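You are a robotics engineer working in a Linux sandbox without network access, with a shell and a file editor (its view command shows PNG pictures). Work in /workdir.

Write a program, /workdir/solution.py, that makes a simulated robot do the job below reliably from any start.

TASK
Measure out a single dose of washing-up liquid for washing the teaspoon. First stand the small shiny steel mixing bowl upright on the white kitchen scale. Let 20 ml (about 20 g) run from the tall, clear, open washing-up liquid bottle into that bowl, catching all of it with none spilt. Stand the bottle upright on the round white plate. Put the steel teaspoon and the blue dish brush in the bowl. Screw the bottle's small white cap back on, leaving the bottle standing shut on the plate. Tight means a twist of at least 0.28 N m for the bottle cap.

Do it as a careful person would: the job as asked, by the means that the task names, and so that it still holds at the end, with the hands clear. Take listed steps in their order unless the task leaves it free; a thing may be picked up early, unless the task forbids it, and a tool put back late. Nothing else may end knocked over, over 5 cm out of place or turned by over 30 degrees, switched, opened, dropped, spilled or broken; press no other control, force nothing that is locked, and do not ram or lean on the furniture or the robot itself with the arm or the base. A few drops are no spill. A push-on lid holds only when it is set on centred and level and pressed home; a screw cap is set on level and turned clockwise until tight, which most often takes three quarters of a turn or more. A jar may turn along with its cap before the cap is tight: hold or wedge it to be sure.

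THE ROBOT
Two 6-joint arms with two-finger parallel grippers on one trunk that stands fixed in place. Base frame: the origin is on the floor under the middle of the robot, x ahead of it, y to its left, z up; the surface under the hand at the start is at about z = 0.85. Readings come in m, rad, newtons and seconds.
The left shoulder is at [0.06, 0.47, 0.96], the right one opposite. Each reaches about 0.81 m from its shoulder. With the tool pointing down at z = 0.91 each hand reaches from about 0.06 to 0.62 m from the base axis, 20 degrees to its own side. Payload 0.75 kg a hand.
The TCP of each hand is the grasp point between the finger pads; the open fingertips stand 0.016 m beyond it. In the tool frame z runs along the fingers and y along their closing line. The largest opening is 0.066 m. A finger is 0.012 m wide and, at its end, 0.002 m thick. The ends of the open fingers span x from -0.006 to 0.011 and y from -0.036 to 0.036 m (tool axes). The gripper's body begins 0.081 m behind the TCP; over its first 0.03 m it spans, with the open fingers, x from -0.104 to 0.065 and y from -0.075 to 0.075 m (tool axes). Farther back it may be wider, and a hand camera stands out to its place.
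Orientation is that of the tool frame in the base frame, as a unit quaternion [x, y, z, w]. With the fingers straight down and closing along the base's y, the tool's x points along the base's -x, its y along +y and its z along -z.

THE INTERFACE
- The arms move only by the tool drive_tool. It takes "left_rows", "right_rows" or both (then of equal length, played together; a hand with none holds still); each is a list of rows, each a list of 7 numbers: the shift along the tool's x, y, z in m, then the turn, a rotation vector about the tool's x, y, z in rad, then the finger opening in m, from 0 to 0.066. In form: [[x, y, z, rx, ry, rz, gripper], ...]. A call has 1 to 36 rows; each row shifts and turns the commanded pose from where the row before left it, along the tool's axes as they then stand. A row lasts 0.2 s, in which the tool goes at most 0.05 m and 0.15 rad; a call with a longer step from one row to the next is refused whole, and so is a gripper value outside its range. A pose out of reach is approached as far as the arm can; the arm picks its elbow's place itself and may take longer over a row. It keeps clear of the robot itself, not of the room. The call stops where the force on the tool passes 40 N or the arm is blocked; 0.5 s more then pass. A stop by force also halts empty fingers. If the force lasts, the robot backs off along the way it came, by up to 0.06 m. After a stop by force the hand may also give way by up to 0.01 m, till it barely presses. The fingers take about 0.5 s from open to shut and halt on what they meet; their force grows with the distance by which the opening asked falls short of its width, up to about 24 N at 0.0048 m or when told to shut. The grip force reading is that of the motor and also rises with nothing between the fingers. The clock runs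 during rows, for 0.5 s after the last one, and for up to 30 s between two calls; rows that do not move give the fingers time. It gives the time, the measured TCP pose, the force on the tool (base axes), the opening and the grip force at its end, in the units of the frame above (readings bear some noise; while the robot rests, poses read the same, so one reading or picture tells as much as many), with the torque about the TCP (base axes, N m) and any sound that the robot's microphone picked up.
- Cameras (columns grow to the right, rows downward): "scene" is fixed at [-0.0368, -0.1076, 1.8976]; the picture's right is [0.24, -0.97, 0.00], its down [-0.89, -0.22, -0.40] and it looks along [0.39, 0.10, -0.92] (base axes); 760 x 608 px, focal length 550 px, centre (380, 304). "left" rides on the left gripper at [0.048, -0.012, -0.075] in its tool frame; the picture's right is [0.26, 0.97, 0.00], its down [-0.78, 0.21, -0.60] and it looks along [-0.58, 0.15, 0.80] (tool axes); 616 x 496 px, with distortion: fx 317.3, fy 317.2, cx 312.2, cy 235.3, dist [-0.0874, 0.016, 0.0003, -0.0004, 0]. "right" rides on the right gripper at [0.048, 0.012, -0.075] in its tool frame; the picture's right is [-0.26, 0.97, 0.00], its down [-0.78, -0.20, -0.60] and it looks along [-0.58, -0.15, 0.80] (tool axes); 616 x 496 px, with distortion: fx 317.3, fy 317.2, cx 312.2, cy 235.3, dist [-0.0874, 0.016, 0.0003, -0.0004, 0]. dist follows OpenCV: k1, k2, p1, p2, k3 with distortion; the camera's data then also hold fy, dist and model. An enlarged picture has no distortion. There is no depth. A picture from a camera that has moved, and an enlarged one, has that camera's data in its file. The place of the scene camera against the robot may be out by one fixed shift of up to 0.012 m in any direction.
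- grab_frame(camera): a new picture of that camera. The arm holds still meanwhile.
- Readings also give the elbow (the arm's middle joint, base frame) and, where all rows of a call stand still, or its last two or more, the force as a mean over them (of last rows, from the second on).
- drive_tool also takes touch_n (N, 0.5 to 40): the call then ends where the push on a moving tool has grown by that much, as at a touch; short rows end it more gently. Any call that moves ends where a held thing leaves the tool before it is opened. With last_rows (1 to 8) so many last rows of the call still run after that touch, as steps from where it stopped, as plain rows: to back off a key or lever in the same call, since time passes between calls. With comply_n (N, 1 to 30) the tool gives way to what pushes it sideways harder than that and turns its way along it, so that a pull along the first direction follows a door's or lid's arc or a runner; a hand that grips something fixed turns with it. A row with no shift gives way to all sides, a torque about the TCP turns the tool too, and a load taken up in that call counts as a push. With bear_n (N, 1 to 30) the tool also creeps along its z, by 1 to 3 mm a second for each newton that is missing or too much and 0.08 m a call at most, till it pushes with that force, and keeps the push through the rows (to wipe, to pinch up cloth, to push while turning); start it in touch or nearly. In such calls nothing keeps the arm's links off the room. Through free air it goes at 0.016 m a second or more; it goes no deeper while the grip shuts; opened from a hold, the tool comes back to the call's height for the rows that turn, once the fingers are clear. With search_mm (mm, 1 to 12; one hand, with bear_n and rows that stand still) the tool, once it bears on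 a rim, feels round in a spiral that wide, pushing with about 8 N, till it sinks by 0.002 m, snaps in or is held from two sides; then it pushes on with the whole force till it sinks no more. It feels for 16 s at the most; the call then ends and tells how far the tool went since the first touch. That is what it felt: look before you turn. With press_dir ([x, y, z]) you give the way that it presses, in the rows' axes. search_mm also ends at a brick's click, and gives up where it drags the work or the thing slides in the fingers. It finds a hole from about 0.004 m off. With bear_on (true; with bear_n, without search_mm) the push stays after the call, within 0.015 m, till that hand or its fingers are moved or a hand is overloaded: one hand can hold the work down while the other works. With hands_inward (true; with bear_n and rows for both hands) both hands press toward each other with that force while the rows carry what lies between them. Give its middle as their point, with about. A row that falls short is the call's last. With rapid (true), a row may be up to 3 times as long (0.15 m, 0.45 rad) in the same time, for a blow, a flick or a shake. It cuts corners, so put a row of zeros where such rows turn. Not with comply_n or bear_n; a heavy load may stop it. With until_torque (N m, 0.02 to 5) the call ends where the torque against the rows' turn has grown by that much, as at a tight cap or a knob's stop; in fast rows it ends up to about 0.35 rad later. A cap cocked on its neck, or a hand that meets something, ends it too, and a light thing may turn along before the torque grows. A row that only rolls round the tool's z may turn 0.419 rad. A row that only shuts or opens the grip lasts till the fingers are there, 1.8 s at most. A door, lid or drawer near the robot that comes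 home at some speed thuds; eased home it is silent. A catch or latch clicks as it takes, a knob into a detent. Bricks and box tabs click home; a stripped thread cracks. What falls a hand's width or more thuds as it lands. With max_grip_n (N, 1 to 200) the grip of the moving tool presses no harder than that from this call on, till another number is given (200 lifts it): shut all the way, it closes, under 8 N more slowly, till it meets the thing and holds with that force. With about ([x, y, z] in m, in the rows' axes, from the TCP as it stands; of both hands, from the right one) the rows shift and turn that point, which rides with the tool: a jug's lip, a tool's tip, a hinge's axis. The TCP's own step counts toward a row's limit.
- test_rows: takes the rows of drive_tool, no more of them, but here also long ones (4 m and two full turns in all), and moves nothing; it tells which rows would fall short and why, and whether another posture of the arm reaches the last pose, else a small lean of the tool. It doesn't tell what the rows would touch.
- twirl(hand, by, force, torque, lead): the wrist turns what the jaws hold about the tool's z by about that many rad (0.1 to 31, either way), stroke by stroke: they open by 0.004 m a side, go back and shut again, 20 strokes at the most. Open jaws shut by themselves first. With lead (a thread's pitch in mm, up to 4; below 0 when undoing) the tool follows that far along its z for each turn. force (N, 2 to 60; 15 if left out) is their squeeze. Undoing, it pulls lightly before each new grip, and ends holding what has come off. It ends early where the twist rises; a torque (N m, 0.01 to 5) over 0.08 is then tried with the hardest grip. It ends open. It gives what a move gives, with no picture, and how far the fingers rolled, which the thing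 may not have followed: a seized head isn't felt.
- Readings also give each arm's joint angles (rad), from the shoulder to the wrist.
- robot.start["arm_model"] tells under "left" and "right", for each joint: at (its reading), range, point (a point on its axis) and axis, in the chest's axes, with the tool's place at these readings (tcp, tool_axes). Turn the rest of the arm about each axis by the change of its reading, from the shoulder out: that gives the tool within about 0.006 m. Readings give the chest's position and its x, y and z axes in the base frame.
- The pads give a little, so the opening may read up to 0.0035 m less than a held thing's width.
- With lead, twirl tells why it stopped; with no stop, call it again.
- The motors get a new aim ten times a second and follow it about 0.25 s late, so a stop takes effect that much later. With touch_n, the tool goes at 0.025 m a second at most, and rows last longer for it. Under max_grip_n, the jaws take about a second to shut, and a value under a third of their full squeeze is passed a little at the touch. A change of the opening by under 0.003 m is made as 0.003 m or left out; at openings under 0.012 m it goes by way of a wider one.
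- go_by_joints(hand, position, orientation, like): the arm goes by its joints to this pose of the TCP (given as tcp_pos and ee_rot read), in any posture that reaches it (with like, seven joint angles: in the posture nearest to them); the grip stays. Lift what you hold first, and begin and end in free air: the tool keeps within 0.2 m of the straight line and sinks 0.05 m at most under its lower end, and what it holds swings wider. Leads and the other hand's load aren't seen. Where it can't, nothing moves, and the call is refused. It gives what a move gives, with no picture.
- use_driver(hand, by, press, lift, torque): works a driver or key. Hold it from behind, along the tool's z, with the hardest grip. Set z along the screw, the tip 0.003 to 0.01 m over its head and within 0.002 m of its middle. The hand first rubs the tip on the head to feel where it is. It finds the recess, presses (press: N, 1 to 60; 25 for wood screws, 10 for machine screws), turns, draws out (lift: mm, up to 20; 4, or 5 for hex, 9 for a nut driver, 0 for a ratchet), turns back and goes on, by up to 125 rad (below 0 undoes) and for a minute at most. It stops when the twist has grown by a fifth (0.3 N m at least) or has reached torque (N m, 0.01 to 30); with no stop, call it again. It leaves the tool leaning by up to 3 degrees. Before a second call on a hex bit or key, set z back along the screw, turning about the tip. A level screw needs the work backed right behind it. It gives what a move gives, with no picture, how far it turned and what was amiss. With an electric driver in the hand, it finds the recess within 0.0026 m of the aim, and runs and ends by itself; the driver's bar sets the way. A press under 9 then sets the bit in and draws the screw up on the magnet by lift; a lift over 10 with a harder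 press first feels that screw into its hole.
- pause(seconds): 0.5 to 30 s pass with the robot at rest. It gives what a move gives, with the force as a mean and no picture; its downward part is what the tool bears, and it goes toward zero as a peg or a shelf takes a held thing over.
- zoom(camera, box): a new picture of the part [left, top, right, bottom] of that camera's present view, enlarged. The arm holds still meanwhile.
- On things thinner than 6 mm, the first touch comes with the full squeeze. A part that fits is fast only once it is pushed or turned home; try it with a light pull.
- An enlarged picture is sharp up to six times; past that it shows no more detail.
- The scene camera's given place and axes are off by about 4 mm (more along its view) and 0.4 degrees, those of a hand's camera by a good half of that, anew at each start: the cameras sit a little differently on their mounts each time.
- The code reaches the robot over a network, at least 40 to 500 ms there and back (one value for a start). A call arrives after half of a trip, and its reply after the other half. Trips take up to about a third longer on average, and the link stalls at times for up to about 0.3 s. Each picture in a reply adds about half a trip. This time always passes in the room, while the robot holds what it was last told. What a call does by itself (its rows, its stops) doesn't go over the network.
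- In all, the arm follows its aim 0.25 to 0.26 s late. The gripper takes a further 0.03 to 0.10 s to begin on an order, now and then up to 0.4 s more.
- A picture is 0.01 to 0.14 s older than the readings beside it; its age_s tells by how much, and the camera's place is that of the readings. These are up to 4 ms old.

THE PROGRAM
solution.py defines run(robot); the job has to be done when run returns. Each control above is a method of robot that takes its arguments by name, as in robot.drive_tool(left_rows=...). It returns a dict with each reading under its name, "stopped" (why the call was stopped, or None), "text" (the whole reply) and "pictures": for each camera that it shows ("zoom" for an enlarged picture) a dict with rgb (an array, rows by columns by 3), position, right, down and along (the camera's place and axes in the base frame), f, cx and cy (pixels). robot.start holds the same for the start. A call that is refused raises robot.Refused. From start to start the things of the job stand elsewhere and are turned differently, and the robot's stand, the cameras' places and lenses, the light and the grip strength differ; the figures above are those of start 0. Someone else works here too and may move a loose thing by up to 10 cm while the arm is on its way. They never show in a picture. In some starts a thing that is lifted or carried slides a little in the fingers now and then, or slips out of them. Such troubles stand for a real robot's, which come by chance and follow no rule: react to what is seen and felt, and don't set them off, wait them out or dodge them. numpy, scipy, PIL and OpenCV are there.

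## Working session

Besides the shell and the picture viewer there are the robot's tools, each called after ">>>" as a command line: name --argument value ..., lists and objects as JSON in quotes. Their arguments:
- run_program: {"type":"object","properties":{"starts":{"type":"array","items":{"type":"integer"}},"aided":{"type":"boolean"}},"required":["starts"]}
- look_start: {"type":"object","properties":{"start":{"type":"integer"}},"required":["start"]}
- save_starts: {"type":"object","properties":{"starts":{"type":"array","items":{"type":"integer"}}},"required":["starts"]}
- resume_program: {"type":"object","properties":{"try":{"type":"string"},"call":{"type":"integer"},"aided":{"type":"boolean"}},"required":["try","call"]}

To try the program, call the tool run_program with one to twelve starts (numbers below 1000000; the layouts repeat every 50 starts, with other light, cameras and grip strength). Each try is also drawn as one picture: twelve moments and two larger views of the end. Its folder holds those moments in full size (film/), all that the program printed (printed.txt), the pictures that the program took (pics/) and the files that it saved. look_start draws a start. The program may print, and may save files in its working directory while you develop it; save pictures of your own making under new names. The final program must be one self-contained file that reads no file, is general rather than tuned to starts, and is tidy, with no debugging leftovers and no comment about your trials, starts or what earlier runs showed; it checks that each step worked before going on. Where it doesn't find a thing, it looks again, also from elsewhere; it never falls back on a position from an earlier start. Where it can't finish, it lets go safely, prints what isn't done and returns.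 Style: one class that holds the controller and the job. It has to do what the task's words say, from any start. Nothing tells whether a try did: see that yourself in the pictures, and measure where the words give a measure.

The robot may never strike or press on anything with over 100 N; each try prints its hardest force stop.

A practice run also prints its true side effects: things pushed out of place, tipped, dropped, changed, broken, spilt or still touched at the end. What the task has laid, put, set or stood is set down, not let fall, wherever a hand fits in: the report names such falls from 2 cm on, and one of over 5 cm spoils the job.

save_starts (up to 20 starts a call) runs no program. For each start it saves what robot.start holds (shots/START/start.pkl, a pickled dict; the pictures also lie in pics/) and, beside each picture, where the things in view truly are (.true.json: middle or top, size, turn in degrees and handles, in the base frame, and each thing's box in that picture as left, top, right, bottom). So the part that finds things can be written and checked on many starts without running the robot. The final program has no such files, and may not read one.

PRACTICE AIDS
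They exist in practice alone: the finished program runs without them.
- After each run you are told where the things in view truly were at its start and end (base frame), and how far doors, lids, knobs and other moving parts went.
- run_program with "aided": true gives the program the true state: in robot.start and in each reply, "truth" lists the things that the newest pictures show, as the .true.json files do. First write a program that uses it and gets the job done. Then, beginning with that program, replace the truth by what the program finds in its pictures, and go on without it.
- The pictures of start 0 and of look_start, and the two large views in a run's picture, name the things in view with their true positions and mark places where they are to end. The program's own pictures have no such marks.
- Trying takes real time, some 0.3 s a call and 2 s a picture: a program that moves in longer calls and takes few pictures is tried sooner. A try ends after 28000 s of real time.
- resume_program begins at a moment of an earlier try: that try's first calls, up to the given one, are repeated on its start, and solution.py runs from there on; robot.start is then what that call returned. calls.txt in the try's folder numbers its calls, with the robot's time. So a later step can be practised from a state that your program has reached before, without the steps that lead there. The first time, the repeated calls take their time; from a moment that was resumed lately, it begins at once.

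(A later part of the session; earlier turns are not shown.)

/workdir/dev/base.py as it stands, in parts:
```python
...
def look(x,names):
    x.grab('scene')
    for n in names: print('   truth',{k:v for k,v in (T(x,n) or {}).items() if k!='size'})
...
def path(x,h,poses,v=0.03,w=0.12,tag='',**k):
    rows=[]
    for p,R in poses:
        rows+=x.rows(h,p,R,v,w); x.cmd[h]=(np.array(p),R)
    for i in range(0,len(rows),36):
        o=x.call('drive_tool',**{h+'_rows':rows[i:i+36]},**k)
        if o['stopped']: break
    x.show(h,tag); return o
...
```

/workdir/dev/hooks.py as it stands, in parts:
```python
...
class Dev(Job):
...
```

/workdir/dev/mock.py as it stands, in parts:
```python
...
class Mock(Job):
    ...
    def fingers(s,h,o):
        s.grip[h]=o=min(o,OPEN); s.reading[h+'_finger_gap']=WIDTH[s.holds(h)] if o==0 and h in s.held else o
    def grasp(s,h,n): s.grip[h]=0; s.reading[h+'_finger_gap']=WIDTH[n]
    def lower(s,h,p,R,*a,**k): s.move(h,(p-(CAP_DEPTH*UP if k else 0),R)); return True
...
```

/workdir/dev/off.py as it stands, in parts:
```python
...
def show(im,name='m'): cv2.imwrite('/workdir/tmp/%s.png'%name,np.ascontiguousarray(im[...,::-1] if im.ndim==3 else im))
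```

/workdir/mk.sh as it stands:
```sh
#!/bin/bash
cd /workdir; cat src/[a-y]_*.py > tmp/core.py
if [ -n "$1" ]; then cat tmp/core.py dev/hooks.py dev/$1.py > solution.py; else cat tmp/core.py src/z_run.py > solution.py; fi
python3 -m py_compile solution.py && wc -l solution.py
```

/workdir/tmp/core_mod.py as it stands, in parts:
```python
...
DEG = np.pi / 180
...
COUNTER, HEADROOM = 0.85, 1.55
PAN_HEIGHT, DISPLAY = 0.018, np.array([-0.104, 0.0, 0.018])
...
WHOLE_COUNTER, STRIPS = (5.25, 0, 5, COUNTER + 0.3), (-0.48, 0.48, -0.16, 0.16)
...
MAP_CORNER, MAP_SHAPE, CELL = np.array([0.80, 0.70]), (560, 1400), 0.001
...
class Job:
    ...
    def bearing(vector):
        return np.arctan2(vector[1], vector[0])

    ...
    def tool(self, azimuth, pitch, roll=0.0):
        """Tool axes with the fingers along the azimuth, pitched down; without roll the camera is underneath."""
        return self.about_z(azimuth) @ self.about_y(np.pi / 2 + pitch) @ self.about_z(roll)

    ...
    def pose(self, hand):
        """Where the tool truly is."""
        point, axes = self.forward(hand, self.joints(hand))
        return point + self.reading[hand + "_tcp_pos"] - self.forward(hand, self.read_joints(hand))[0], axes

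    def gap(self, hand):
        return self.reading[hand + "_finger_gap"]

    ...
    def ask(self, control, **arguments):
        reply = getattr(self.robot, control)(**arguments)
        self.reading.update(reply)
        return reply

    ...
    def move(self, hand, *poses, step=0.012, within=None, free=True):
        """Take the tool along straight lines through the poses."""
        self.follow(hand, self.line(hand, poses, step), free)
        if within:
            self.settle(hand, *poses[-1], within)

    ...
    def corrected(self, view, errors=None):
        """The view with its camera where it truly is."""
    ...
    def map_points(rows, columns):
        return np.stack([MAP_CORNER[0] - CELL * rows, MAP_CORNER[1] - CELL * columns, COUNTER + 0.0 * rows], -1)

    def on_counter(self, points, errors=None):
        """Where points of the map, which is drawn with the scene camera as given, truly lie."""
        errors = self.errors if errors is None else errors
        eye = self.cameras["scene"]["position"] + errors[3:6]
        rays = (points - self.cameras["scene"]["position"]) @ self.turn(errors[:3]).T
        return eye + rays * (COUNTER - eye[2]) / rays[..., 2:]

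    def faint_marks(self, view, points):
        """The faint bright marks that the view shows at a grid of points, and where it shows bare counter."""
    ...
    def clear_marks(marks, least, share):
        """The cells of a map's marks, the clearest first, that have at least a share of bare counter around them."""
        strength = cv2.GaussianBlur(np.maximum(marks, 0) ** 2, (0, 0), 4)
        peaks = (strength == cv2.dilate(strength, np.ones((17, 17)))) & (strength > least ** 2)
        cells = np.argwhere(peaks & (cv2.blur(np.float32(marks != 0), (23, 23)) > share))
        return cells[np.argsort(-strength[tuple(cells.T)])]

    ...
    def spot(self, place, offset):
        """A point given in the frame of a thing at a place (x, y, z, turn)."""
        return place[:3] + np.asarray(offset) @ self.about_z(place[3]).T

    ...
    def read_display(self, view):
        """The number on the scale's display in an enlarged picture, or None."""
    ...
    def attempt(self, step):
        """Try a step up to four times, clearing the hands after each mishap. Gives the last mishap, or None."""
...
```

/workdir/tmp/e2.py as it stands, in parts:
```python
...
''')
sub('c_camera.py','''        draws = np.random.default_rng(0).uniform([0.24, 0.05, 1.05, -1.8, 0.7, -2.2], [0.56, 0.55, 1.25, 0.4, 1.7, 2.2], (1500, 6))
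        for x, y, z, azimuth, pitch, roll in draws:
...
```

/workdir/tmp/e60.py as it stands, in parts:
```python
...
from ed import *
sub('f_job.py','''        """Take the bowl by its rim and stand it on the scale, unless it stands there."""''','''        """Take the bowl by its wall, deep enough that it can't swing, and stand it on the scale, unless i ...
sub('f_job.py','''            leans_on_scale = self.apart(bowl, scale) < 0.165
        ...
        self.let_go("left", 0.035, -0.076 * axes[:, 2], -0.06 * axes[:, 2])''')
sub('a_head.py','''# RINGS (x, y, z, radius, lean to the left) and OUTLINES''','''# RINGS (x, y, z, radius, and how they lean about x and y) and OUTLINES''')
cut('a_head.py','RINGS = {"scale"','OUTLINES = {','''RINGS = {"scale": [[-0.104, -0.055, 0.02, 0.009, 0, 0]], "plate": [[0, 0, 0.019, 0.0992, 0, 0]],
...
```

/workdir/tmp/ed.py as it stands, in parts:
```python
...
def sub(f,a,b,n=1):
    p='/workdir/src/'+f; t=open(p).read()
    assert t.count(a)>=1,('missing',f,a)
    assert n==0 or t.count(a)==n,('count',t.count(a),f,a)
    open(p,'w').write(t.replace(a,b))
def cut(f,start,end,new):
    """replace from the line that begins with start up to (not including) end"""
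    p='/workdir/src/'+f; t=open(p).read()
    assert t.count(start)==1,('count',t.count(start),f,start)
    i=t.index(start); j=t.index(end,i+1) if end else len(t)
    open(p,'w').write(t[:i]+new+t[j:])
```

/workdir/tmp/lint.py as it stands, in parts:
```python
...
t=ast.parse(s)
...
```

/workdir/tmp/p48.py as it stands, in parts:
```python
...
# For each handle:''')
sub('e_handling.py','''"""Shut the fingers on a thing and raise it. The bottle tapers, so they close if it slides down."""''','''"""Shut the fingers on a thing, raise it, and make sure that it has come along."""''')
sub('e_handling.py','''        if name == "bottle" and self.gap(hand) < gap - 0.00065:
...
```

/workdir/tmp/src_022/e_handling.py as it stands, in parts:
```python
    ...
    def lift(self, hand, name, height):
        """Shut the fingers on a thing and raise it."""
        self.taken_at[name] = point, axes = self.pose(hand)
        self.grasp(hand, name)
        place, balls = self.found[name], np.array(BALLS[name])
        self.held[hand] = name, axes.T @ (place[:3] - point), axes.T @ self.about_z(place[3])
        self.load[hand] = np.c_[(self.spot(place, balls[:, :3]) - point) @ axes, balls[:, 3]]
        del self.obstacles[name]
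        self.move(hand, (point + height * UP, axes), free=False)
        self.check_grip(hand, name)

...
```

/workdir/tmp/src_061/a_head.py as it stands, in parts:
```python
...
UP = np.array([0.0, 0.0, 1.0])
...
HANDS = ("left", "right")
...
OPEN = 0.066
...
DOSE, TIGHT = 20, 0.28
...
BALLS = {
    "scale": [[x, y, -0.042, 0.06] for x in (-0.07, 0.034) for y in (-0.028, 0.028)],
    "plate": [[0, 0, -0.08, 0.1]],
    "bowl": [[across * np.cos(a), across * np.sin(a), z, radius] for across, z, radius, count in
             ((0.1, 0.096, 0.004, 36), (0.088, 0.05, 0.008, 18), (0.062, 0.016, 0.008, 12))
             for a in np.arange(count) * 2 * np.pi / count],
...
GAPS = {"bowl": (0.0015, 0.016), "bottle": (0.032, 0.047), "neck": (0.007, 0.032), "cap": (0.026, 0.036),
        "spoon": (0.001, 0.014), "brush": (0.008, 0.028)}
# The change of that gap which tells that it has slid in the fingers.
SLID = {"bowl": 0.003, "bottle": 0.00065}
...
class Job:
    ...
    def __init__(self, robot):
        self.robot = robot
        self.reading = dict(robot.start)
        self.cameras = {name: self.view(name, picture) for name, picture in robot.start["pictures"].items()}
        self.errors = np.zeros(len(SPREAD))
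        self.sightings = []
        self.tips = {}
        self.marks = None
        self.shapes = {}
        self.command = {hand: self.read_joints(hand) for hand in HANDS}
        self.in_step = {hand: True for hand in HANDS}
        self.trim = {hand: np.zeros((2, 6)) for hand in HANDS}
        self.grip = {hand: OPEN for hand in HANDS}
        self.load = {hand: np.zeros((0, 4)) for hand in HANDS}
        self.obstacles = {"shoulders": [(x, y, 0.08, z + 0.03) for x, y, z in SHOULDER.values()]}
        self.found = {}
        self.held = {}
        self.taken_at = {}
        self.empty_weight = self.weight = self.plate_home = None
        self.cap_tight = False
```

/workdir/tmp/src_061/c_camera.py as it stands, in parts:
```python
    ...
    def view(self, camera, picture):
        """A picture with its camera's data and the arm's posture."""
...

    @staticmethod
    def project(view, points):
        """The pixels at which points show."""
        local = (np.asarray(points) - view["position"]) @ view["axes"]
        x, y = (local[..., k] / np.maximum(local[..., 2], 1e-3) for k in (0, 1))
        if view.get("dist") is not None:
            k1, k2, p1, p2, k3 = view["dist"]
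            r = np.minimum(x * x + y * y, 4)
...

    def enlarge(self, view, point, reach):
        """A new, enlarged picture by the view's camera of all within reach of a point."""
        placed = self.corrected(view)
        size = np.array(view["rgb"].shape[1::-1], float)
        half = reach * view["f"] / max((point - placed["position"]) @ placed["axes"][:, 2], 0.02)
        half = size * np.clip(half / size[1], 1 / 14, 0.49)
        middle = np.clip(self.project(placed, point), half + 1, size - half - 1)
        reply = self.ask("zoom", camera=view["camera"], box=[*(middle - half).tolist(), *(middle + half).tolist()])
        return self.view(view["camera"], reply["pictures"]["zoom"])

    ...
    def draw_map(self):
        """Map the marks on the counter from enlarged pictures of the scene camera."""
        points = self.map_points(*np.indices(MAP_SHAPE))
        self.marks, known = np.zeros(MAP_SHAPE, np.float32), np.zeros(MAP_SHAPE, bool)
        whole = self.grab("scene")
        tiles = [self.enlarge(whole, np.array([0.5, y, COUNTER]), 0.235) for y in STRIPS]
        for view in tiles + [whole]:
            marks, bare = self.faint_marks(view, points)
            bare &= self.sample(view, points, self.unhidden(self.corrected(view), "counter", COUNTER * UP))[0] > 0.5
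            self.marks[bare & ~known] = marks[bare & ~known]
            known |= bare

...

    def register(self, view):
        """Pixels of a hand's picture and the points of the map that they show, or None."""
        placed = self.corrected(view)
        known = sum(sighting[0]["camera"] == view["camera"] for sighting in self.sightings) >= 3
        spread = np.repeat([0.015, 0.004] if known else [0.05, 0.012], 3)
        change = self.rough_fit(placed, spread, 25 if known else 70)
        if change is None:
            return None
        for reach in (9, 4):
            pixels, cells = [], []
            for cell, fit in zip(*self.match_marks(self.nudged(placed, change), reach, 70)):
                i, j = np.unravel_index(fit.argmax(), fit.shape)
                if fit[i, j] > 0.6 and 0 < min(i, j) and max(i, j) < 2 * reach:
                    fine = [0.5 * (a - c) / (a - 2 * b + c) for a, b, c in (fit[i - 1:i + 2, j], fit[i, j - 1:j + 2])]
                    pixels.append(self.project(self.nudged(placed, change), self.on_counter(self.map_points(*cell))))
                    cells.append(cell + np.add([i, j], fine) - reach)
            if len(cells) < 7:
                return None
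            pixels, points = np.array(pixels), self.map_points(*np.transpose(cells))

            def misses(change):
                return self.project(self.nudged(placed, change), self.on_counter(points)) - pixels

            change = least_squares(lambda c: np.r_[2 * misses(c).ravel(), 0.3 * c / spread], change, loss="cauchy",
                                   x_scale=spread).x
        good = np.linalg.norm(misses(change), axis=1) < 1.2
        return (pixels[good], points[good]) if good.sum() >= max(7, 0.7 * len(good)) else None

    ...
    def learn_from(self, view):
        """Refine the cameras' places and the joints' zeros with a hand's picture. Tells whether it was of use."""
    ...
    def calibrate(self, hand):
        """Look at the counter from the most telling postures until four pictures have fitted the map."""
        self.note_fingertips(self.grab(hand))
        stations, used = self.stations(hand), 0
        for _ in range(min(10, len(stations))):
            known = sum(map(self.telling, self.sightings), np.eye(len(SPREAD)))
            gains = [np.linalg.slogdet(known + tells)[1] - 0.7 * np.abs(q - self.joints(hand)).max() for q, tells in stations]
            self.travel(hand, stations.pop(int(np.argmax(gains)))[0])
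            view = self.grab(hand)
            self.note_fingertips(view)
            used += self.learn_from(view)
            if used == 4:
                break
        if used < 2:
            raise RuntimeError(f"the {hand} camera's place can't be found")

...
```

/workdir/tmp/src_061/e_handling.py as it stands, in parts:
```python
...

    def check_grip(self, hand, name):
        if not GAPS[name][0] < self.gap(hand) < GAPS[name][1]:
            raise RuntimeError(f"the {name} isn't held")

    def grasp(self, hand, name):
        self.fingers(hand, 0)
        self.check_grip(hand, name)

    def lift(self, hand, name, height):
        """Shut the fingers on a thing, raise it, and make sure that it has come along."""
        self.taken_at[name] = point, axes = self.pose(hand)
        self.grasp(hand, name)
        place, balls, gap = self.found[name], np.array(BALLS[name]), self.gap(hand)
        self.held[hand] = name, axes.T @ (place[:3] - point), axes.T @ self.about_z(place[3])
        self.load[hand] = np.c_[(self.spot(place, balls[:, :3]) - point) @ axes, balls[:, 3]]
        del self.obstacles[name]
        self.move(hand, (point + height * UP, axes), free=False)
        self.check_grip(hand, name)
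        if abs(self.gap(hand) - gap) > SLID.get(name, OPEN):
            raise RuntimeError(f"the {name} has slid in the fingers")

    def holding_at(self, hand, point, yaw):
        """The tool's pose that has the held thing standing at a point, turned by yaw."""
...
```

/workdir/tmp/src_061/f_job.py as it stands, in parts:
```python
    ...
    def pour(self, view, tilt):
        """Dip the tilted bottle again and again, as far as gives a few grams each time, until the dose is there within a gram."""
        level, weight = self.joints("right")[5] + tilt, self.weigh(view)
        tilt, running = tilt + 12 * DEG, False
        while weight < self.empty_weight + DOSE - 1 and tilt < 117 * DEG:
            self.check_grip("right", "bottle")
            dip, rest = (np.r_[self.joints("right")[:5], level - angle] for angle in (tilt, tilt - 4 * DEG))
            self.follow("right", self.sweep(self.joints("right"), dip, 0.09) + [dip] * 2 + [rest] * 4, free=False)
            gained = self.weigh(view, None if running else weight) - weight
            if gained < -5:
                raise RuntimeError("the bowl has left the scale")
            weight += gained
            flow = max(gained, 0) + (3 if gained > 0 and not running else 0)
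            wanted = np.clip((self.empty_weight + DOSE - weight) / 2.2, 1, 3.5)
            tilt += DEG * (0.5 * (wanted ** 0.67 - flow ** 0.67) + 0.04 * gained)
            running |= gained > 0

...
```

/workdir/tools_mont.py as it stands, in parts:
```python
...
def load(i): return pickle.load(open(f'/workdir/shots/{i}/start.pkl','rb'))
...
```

View /workdir/tmp/m.png

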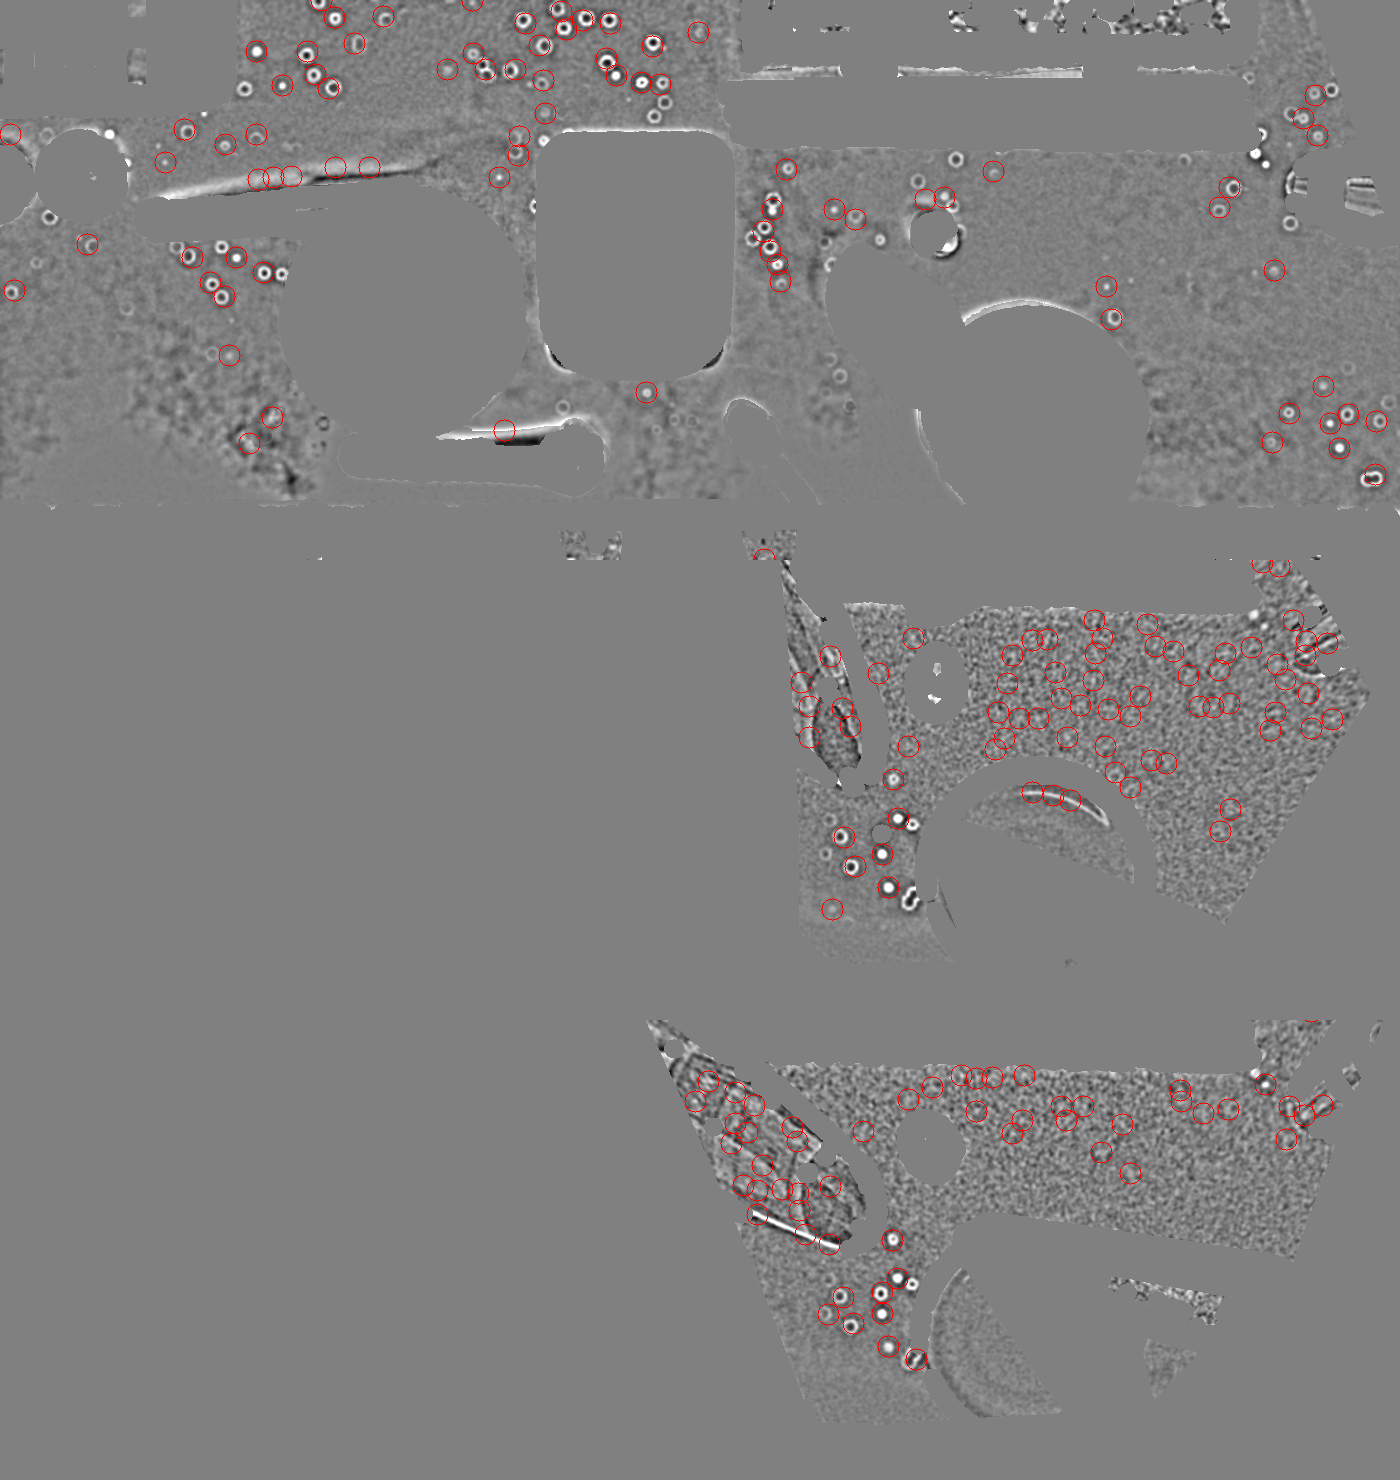

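```bash
cd /workdir; for f in runs/0{36,38,46,47,58,61}_*/log.txt; do l=$(grep "learn left" $f | awk '{printf "%s",substr($6,1,1)}'); r=$(grep "learn right" $f | awk '{printf "%s",substr($6,1,1)}'); [ ${#l} -gt 5 -o ${#r} -gt 5 ] && echo -n "${f:5:12} $l ${r:0:12}; "; done; echo; ls runs/0{36,38,46,47,58,61}_*/log.txt | wc -l; ./py - <<'E'
import numpy as np,cv2
from PIL import Image
a,b,c=(np.array(Image.open('runs/061_start277/pics/%d_zoom.png'%n),float).mean(-1) for n in (166,168,172))
hp=lambda x:(x-cv2.GaussianBlur(x,(0,0),3))[300:380,20:120]
print(a.shape,hp(a).std(),hp(b).std(),np.corrcoef(hp(a).ravel(),hp(b).ravel())[0,1],np.corrcoef(hp(b).ravel(),hp(c).ravel())[0,1])
import pickle
for n in (35,41,50): 
    x=pickle.load(open('runs/061_start286/v%03d_right.pkl'%n,'rb'))['view']['rgb'].mean(-1); d=x-cv2.GaussianBlur(x,(0,0),2); print(np.median(np.abs(d[:200]))*1.48,np.median(x[:200]))
for n in (23,26): 
    x=pickle.load(open('runs/061_start286/v%03d_left.pkl'%n,'rb'))['view']['rgb'].mean(-1); d=x-cv2.GaussianBlur(x,(0,0),2); print(np.median(np.abs(d[:200]))*1.48,np.median(x[:200]))
E
grep -n "def zeros" -A6 src/b_motion.py; grep -n "def send" -A28 src/b_motion.py;  grep -n "def ask" -A10 src/b_motion.py
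```

```text
036_start30/ FTFTFFTT TTFTFFFFT; 038_start162 TTFTFT TTTT; 061_start268 TTFTFT TTTT; 061_start271 TTFTFT TTTT; 061_start286 TTTTTTTTTTTTTTTT TFFFFFFFFFFF; 
70
(500, 616) 18.12856923626093 18.02277424537991 0.19952107503182587 0.06713919838765811
2.0808754396309252 116.0
2.5323368334479412 97.66666666666667
2.6367285990891394 96.0
1.123279629114357 116.33333333333333
1.235786585235828 128.0
81:    def zeros(self, hand, errors=None):
82-        """What has to be added to the joint readings to give the true angles."""
83-        first = 6 + 12 * HANDS.index(hand)
84-        return (self.errors if errors is None else errors)[first:first + 6]
85-
86-    def read_joints(self, hand):
87-        return np.array(self.reading[hand + "_joint angles"], float)[[0, 1, 3, 4, 5, 6]]
263:    def send(self, hand, rows, **options):
264-        """Play rows with one hand. Gives the reason if they were stopped, which leaves the commanded pose unknown."""
265-        stopped = self.ask("drive_tool", **{hand + "_rows": rows}, **options)["stopped"]
266-        self.in_step[hand] &= not stopped
267-        return stopped
268-
269-    def rows(self, hand, start, end):
270-        """The rows that take the commanded pose from one set of joint angles to another."""
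271-        (point, axes), (to_point, to_axes) = self.forward(hand, start), self.forward(hand, end)
272-        shift, twist = axes.T @ (to_point - point), self.turn_vector(axes.T @ to_axes)
273-        if np.linalg.norm(shift) < 0.049 and np.linalg.norm(twist) < 0.148:
274-            return [[*map(float, shift), *map(float, twist), float(self.grip[hand])]]
275-        return self.rows(hand, start, (start + end) / 2) + self.rows(hand, (start + end) / 2, end)
276-
277-    def drive(self, hand, path, free=True, caution=1.0, after=None):
278-        """Follow a path of true joint angles, commanding past each joint's play. In free air, learn that play."""
279-        if not self.in_step[hand]:
280-            self.fall_in_step(hand)
281-        last = self.read_joints(hand) if after is None else after - self.zeros(hand)
282-        begin, behind, rows = last, last - self.command[hand], []
283-        moved = np.zeros(6)
284-        for q in path:
285-            aim = q - self.zeros(hand)
286-            change, play = aim - last, self.play(hand, q)
287-            behind = behind + (np.where(change > 0, *play) - behind) * caution * (1 - np.exp(-np.abs(change) / 0.002))
288-            moved = np.where(change * moved >= 0, moved + change, change)
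289-            command = np.clip(aim - behind, LOWEST + 0.002, HIGHEST - 0.002)
290-            rows += self.rows(hand, self.command[hand], command)
291-            self.command[hand], last = command, aim
258:    def ask(self, control, **arguments):
259-        reply = getattr(self.robot, control)(**arguments)
260-        self.reading.update(reply)
261-        return reply
262-
263-    def send(self, hand, rows, **options):
264-        """Play rows with one hand. Gives the reason if they were stopped, which leaves the commanded pose unknown."""
265-        stopped = self.ask("drive_tool", **{hand + "_rows": rows}, **options)["stopped"]
266-        self.in_step[hand] &= not stopped
267-        return stopped
268-
```

```bash
cd /workdir; cat > tmp/e61.py <<'E'
import sys; sys.path.insert(0,'/workdir/tmp')
from ed import *
sub('c_camera.py','''        known = sum(sighting[0]["camera"] == view["camera"] for sighting in self.sightings) >= 3
''','''        known = self.count_sightings(view["camera"]) >= 3
''')
sub('c_camera.py','''    def register(self, view):
''','''    def count_sightings(self, hand):
        return sum(view["camera"] == hand for view, _, _ in self.sightings)

    def register(self, view):
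''')
sub('c_camera.py','''            used += self.learn_from(view)
''','''            used += self.learn_from(view) or self.learn_from(self.without_grain(view))
''')
sub('c_camera.py','''        if used < 2:
''','''        if self.count_sightings(hand) < 2:
''')
sub('c_camera.py','''    def enlarge(self, view, point, reach):
''','''    def without_grain(self, view):
        """The view as the mean of several pictures."""
        more = [self.ask("grab_frame", camera=view["camera"])["pictures"][view["camera"]]["rgb"] for _ in range(4)]
        return dict(view, rgb=np.mean([view["rgb"], *more], axis=0, dtype=np.float32))

    def enlarge(self, view, point, reach):
''')
E
./py tmp/e61.py; cat > dev/x23.py <<'E'
def run(robot):
    s=Dev(robot); print(s.attempt(s.survey),[(a[0]['camera'][0],len(a[1])) for a in s.sightings],(s.errors[18:24]/DEG).round(1))
    print(''.join(l.split()[5][0] for l in open('log.txt') if 'learn right' in l))
E
./mk.sh x23
```

```text
1827 solution.py
```

>>> run_program --starts '[286,30]' --aided true

```text
start 286: the program ran to its end; ended at 268 s after 169 calls; force stops 0; side effects: none; picture: runs/062_start286/film.png
truly, at the start (base frame, m): steel mixing bowl middle [0.51, 0.28, 0.9], turned -90.0 degrees; kitchen scale pan top [0.568, 0.07, 0.868], turned -90.0 degrees; washing-up liquid bottle middle [0.515, -0.15, 0.997], turned 175.0 degrees; side plate middle [0.39, -0.322, 0.86], turned -2.0 degrees; teaspoon middle [0.338, -0.074, 0.857], turned 36.0 degrees; dish brush middle [0.35, 0.23, 0.87], turned -90.0 degrees; wire brush middle [0.595, 0.419, 0.87], turned -86.0 degrees; faceted glass middle [0.62, -0.61, 0.895], turned -90.0 degrees
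truly, at the end (base frame, m): steel mixing bowl middle [0.51, 0.28, 0.9], turned -90.0 degrees; kitchen scale pan top [0.568, 0.07, 0.868], turned -90.0 degrees; washing-up liquid bottle middle [0.515, -0.15, 0.997], turned 175.0 degrees; side plate middle [0.39, -0.322, 0.86], turned -2.0 degrees; teaspoon middle [0.338, -0.074, 0.857], turned 36.0 degrees; dish brush middle [0.35, 0.23, 0.87], turned -90.0 degrees
truly, parts that move: kitchen scale tare button slides from 0 (shut) to 2 (open) mm: -0 at the start, -0 to -0 on the way, -0 at the end; left hot plate heat dial turns from 210 (shut) to 0 (open) degrees: 210 at the start, 210 to 210 on the way, 210 at the end; spray bottle trigger turns from 0 (shut) to 20 (open) degrees: -0 at the start, -0 to -0 on the way, -0 at the end; right hot plate heat dial turns from 210 (shut) to 0 (open) degrees: 210 at the start, 210 to 210 on the way, 210 at the end
None [('l', 14), ('l', 30), ('l', 20), ('l', 15), ('r', 13), ('r', 12), ('r', 11), ('r', 9)] [ 0.9 -0.1  0.4 -3.3  0.9 -1.4]
TFTFTFT

start 30: the program ran to its end; ended at 144 s after 123 calls; force stops 0; side effects: none; picture: runs/062_start30/film.png
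truly, at the start (base frame, m): steel mixing bowl middle [0.51, 0.38, 0.9], turned -90.0 degrees; kitchen scale pan top [0.568, 0.17, 0.868], turned -90.0 degrees; washing-up liquid bottle middle [0.562, 0.009, 0.997], turned -107.0 degrees; side plate middle [0.392, -0.187, 0.86], turned -175.0 degrees; teaspoon middle [0.425, 0.022, 0.857], turned -158.0 degrees; dish brush middle [0.356, 0.364, 0.87], turned 85.0 degrees; wire brush middle [0.595, 0.519, 0.87], turned -86.0 degrees; faceted glass middle [0.62, -0.51, 0.895], turned -90.0 degrees
truly, at the end (base frame, m): steel mixing bowl middle [0.51, 0.38, 0.9], turned -90.0 degrees; kitchen scale pan top [0.568, 0.17, 0.868], turned -90.0 degrees; washing-up liquid bottle middle [0.562, 0.009, 0.997], turned -107.0 degrees; side plate middle [0.392, -0.187, 0.86], turned -175.0 degrees; teaspoon middle [0.425, 0.022, 0.857], turned -158.0 degrees; dish brush middle [0.356, 0.364, 0.87], turned 85.0 degrees
truly, parts that move: kitchen scale tare button slides from 0 (shut) to 2 (open) mm: -0 at the start, -0 to -0 on the way, -0 at the end; left hot plate heat dial turns from 210 (shut) to 0 (open) degrees: 210 at the start, 210 to 210 on the way, 210 at the end; right hot plate heat dial turns from 210 (shut) to 0 (open) degrees: 210 at the start, 210 to 210 on the way, 210 at the end
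None [('l', 9), ('l', 7), ('l', 7), ('l', 7), ('r', 9), ('r', 9), ('r', 9)] [-0.7  0.  -0.2  3.1 -1.3  2.6]
TFFFFFFTFFFFFTFFFF
```

```bash
cd /workdir; cat > tmp/q3.py <<'E'
from dev.off import *
R='runs/062_start30/'
s=job(0); s.__dict__.update(P(R+'state_survey.pkl'))
def img(m): return np.clip(128+m*2000,0,255).astype(np.uint8)
rows=[img(s.marks)]
cells=s.clear_marks(s.marks,0.011,0.97); print(len(cells))
rows[0]=cv2.cvtColor(rows[0],cv2.COLOR_GRAY2RGB)
for i,j in cells: cv2.circle(rows[0],(int(j),int(i)),11,(255,0,0),1)
ns=[int(l[1:].split()[0]) for l in open(R+'log.txt') if 'learn right F' in l]; print(ns)
ims=[]
for n in ns[0:8:2]:
    d=P(R+'v%03d_right.pkl'%n); v=d['view']
    m,_=s.faint_marks(s.corrected(v),s.on_counter(s.map_points(*np.indices(MAP_SHAPE))))
    im=cv2.cvtColor(img(m),cv2.COLOR_GRAY2RGB); c=s.clear_marks(m,0.006,0.8)
    for i,j in c[:70]: cv2.circle(im,(int(j),int(i)),11,(255,0,0),1)
    ims.append(im[60:520,700:]); print(n,len(c),s.register(v) is not None)
show(np.vstack(rows+[np.hstack(ims[:2]),np.hstack(ims[2:])]))
E
./py tmp/q3.py
```

```text
26
[56, 60, 63, 67, 70, 74, 80, 84, 87, 91, 94, 101, 105, 108, 112]
56 27 False
63 14 False
70 32 False
80 23 False
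```

View /workdir/tmp/m.png

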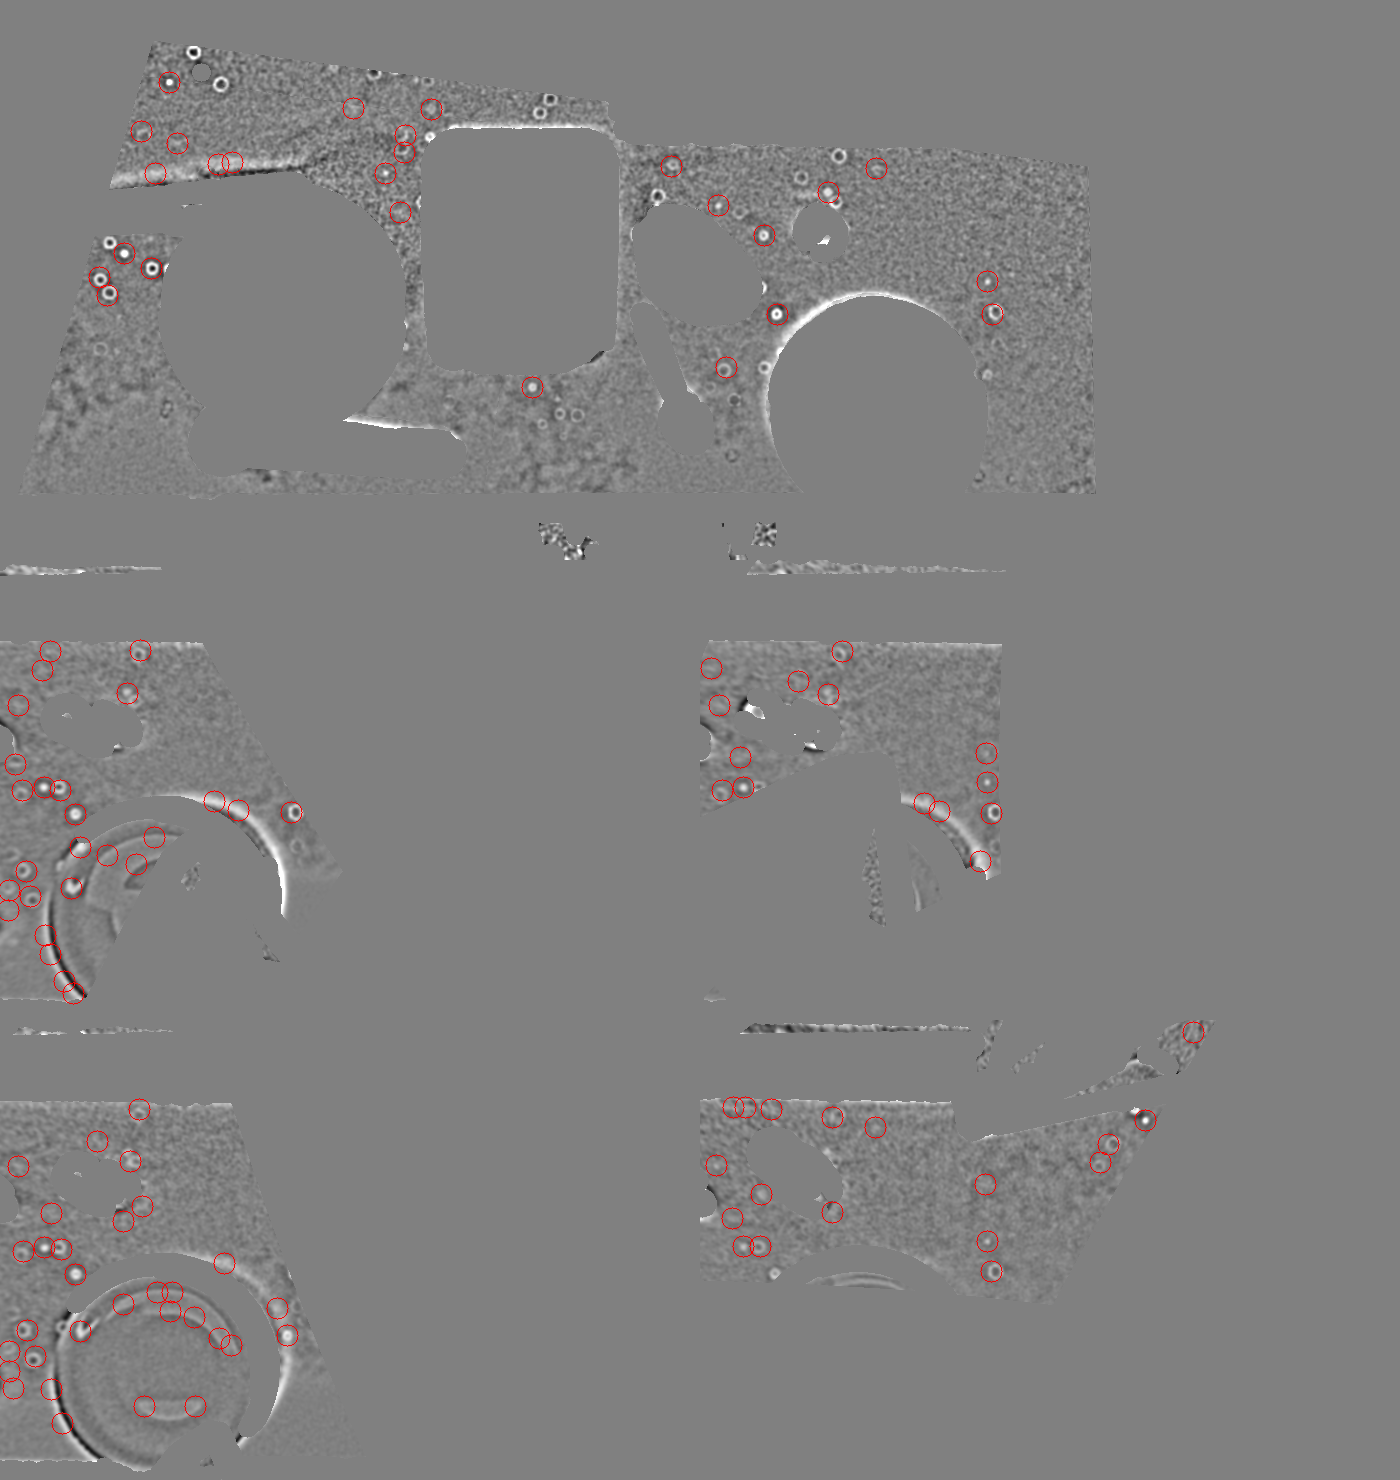

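```bash
cd /workdir; cat > tmp/e62.py <<'E'
import sys; sys.path.insert(0,'/workdir/tmp')
from ed import *
cut('c_camera.py','    def without_grain(self','    def enlarge(self','''    @staticmethod
    def without_grain(look, *arguments):
        """The mean of several like views."""
        views = [look(*arguments) for _ in range(4)]
        return dict(views[-1], rgb=np.mean([view["rgb"] for view in views], axis=0, dtype=np.float32))

''')
sub('c_camera.py','self.learn_from(self.without_grain(view))','self.learn_from(self.without_grain(self.grab, hand))')
sub('c_camera.py','tiles = [self.enlarge(whole, np.array([0.5, y, COUNTER]), 0.235) for y in STRIPS]','tiles = [self.without_grain(self.enlarge, whole, np.array([0.5, y, COUNTER]), 0.235) for y in STRIPS]')
E
./py tmp/e62.py; cat > dev/x24.py <<'E'
def run(robot):
    s=Dev(robot,'061_start277/state_prepare'); s.ncall=174
    d=pickle.load(open('/workdir/runs/061_start277/v138_left.pkl','rb')); 
    v=pickle.load(open('/workdir/runs/061_start277/v137_left.pkl','rb'))['view'] if os.path.exists('/workdir/runs/061_start277/v137_left.pkl') else d['view']
    out=[]
    for k in range(5):
        z=s.enlarge(v,s.spot(s.found['scale'],DISPLAY),0.04); out.append((round(s.reading['time_s'],1),s.read_display(z))); s.ask('pause',seconds=0.7)
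    print(out)
E
ls runs/061_start277/v13*; ./mk.sh x24
```

```text
runs/061_start277/v135_scene.pkl
runs/061_start277/v138_left.pkl
runs/061_start277/v139_left.pkl
1833 solution.py
```

>>> resume_program --try "061_start277" --call 174 --aided true

```text
start 277: the program ran to its end; ended at 357 s after 10 calls; force stops 0; side effects: dish soap tipped; plate was pushed out of place; dish soap is still touched; dish soap does not stay where it was left; picture: runs/063_start277/film.png
truly, at the start (base frame, m): steel mixing bowl middle [0.56, 0.33, 0.9], turned -90.0 degrees; kitchen scale pan top [0.618, 0.12, 0.868], turned -90.0 degrees; washing-up liquid bottle middle [0.603, -0.029, 0.997], turned -178.0 degrees; side plate middle [0.526, -0.325, 0.86], turned -88.0 degrees; teaspoon middle [0.383, -0.075, 0.857], turned -73.0 degrees; dish brush middle [0.368, 0.285, 0.87], turned -90.0 degrees
truly, at the end (base frame, m): steel mixing bowl middle [0.619, 0.127, 0.918], turned -86.0 degrees; kitchen scale pan top [0.618, 0.12, 0.868], turned -90.0 degrees; washing-up liquid bottle middle [0.652, -0.042, 1.049], turned -164.0 degrees; side plate middle [0.391, -0.257, 0.86], turned -95.0 degrees; teaspoon middle [0.383, -0.075, 0.857], turned -73.0 degrees; dish brush middle [0.368, 0.285, 0.87], turned -90.0 degrees; kitchen scale middle [0.6, 0.12, 0.859], turned -90.0 degrees; kitchen scale tare button middle [0.514, 0.065, 0.869], slid to -0.0 (shut 0.0, open 0.002); darkened flat skewer middle [0.722, -0.239, 0.851], turned -90.0 degrees; darkened flat skewer middle [0.743, -0.233, 0.851], turned -90.0 degrees; darkened flat skewer middle [0.764, -0.227, 0.851], turned -90.0 degrees; hot plate middle [0.925, -0.22, 0.892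], turned -90.0 degrees; right hot plate heat dial middle [0.783, -0.335, 0.893], turned to 210.0 degrees (shut 210.0, open 0.0); bottle cap middle [0.572, -0.351, 0.872], turned -104.0 degrees; wire brush middle [0.645, 0.469, 0.87], turned -85.0 degrees; timer dial middle [1.0, 0.09, 0.898], turned to 0.0 degrees (shut 0.0, open 355.0)
truly, parts that move: kitchen scale tare button slides from 0 (shut) to 2 (open) mm: -0 at the start, -0 to -0 on the way, -0 at the end; left hot plate heat dial turns from 210 (shut) to 0 (open) degrees: 210 at the start, 210 to 210 on the way, 210 at the end; right hot plate heat dial turns from 210 (shut) to 0 (open) degrees: 210 at the start, 210 to 210 on the way, 210 at the end; timer dial turns from 0 (shut) to 355 (open) degrees: 0 at the start, 0 to 0 on the way, 0 at the end
[(345.1, 174), (347.6, 174), (349.9, 174), (352.1, 174), (354.3, 174)]
```

```bash
cd /workdir; cat > tmp/e63.py <<'E'
import sys; sys.path.insert(0,'/workdir/tmp')
from ed import *
sub('f_job.py','''        while weight < self.empty_weight + DOSE - 1 and tilt < 117 * DEG:
            self.check_grip("right", "bottle")
''','''        while weight < self.empty_weight + DOSE - 1 and tilt < 117 * DEG:
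            self.check_grip("right", "bottle", 0.0019)
''')
sub('e_handling.py','''    def check_grip(self, hand, name):
        if not GAPS[name][0] < self.gap(hand) < GAPS[name][1]:
            raise RuntimeError(f"the {name} isn't held")

    def grasp(self, hand, name):
        self.fingers(hand, 0)
''','''    def check_grip(self, hand, name, change=OPEN):
        """Make sure that a thing is between the fingers, and that their gap has changed no more than so much since they shut."""
        if not GAPS[name][0] < self.gap(hand) < GAPS[name][1]:
            raise RuntimeError(f"the {name} isn't held")
        if abs(self.gap(hand) - self.shut_gap[hand]) > change:
            raise RuntimeError(f"the {name} has slid in the fingers")

    def grasp(self, hand, name):
        self.fingers(hand, 0)
        self.shut_gap[hand] = self.gap(hand)
''')
sub('e_handling.py','''        place, balls, gap = self.found[name], np.array(BALLS[name]), self.gap(hand)
''','''        place, balls = self.found[name], np.array(BALLS[name])
''')
sub('e_handling.py','''        self.check_grip(hand, name)
        if abs(self.gap(hand) - gap) > SLID.get(name, OPEN):
            raise RuntimeError(f"the {name} has slid in the fingers")
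''','''        self.check_grip(hand, name, SLID.get(name, OPEN))
''')
sub('a_head.py','''        self.load = {hand''','''        self.shut_gap = {hand: 0.0 for hand in HANDS}
        self.load = {hand''')
sub('a_head.py','# The change of that gap which tells that it has slid in the fingers.','# The change of that gap which tells that it has slid in the fingers while it was lifted.')
E
./py tmp/e63.py; sed -i "s/def grasp(s,h,n): s.grip\[h\]=0; s.reading\[h+'_finger_gap'\]=WIDTH\[n\]/def grasp(s,h,n): s.grip[h]=0; s.shut_gap[h]=s.reading[h+'_finger_gap']=WIDTH[n]/" dev/mock.py; cat > dev/x25.py <<'E'
def run(robot):
    s=Dev(robot,'061_start277/state_prepare'); s.ncall=162; s.skip=0
    d=pickle.load(open('/workdir/runs/061_start277/v162_left.pkl','rb')); v=pickle.load(open('/workdir/runs/061_start277/v138_left.pkl','rb'))['view']
    for k in ('found','obstacles','held','load','grip'): setattr(s,k,d[k])
    s.in_step={h:False for h in HANDS}; s.shut_gap={'left':0,'right':0.0403}; s.empty_weight=173
    b=np.array([0.603,-0.029,0.85]); _,off,turn=s.held['right']; s.taken_at['bottle']=s.holding_at('right',b,s.found['bottle'][3])
    p,R=s.pose('right'); az=s.bearing(R[:,2]); first=[1]
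    def dose():
        if first:
            first.pop()
            try: s.check_grip('right','bottle',0.0019)
            finally:
                s.move('right',(p,s.tool(az,0,-70*DEG)),step=0.02,free=False); s.ask('pause',seconds=1.5); s.move('right',(p+0.01*UP,s.tool(az,0)),step=0.02,free=False)
        s.dose()
    print(s.attempt(dose),s.weight); print(s.attempt(s.stand_bottle),s.notes)
E
./mk.sh x25; grep -n "fingers 0 r" runs/061_start277/log.txt | cut -c1-150
```

```text
1843 solution.py
97:[108 222.8 r280]   fingers 0 r p [ 0.6143 -0.1773  0.8739]  q [ 0.48  0.73  1.18  0.01  0.72 -0.  ] F [7.9, 3.4, 6.4] T [-0.23, 0.5, -0.05] gap 0.0
123:[131 265.9 r313]   fingers 0 r p [ 0.6066 -0.0234  0.9999]  q [ 0.89  0.9   1.02  1.26 -0.87 -1.11] F [-1.6, 0.6, 4.0] T [0.04, 0.22, -0.14] gap 0
275:[285 558.7 r782]   fingers 0 r p [ 0.5738 -0.3458  0.8702]  q [ 0.24  0.7   1.14 -0.01  1.29  0.01] F [10.5, 2.2, 10.6] T [-0.02, 0.63, -0.02] gap
310:[324 610.4 r843]   fingers 0 r p [ 0.3973 -0.2569  1.152 ]  q [ 0.56  0.21  0.99  0.    1.95 -2.85] F [-2.7, -1.8, -4.0] T [0.32, -0.36, 0.02] gap
```

>>> resume_program --try "061_start277" --call 162 --aided true

```text
start 277: the program ran to its end; ended at 577 s after 136 calls; force stops 0; side effects: plate was pushed out of place; picture: runs/064_start277/film.png
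truly, at the start (base frame, m): steel mixing bowl middle [0.56, 0.33, 0.9], turned -90.0 degrees; kitchen scale pan top [0.618, 0.12, 0.868], turned -90.0 degrees; washing-up liquid bottle middle [0.603, -0.029, 0.997], turned -178.0 degrees; side plate middle [0.526, -0.325, 0.86], turned -88.0 degrees; teaspoon middle [0.383, -0.075, 0.857], turned -73.0 degrees; dish brush middle [0.368, 0.285, 0.87], turned -90.0 degrees
truly, at the end (base frame, m): steel mixing bowl middle [0.619, 0.127, 0.918], turned -86.0 degrees; kitchen scale pan top [0.618, 0.12, 0.868], turned -90.0 degrees; washing-up liquid bottle middle [0.392, -0.258, 1.003], turned 122.0 degrees; side plate middle [0.391, -0.257, 0.86], turned -95.0 degrees; teaspoon middle [0.383, -0.075, 0.857], turned -73.0 degrees; dish brush middle [0.368, 0.285, 0.87], turned -90.0 degrees
truly, parts that move: kitchen scale tare button slides from 0 (shut) to 2 (open) mm: -0 at the start, -0 to -0 on the way, -0 at the end; left hot plate heat dial turns from 210 (shut) to 0 (open) degrees: 210 at the start, 210 to 210 on the way, 210 at the end; right hot plate heat dial turns from 210 (shut) to 0 (open) degrees: 210 at the start, 210 to 210 on the way, 210 at the end; timer dial turns from 0 (shut) to 355 (open) degrees: 0 at the start, 0 to 0 on the way, 0 at the end
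None 192
None ['dose@166:the bottle has slid in the fingers']
```

```bash
cd /workdir; cat src/[a-z]_*.py > tmp/final.py; ./py tmp/lint.py; ./mk.sh x8; rm -rf tmp/src_065; cp -r src tmp/src_065; df -h /workdir | tail -1
```

```text
130 72 0 1740
1830 solution.py
/dev/vda        252G   52G   30G  64% /
```

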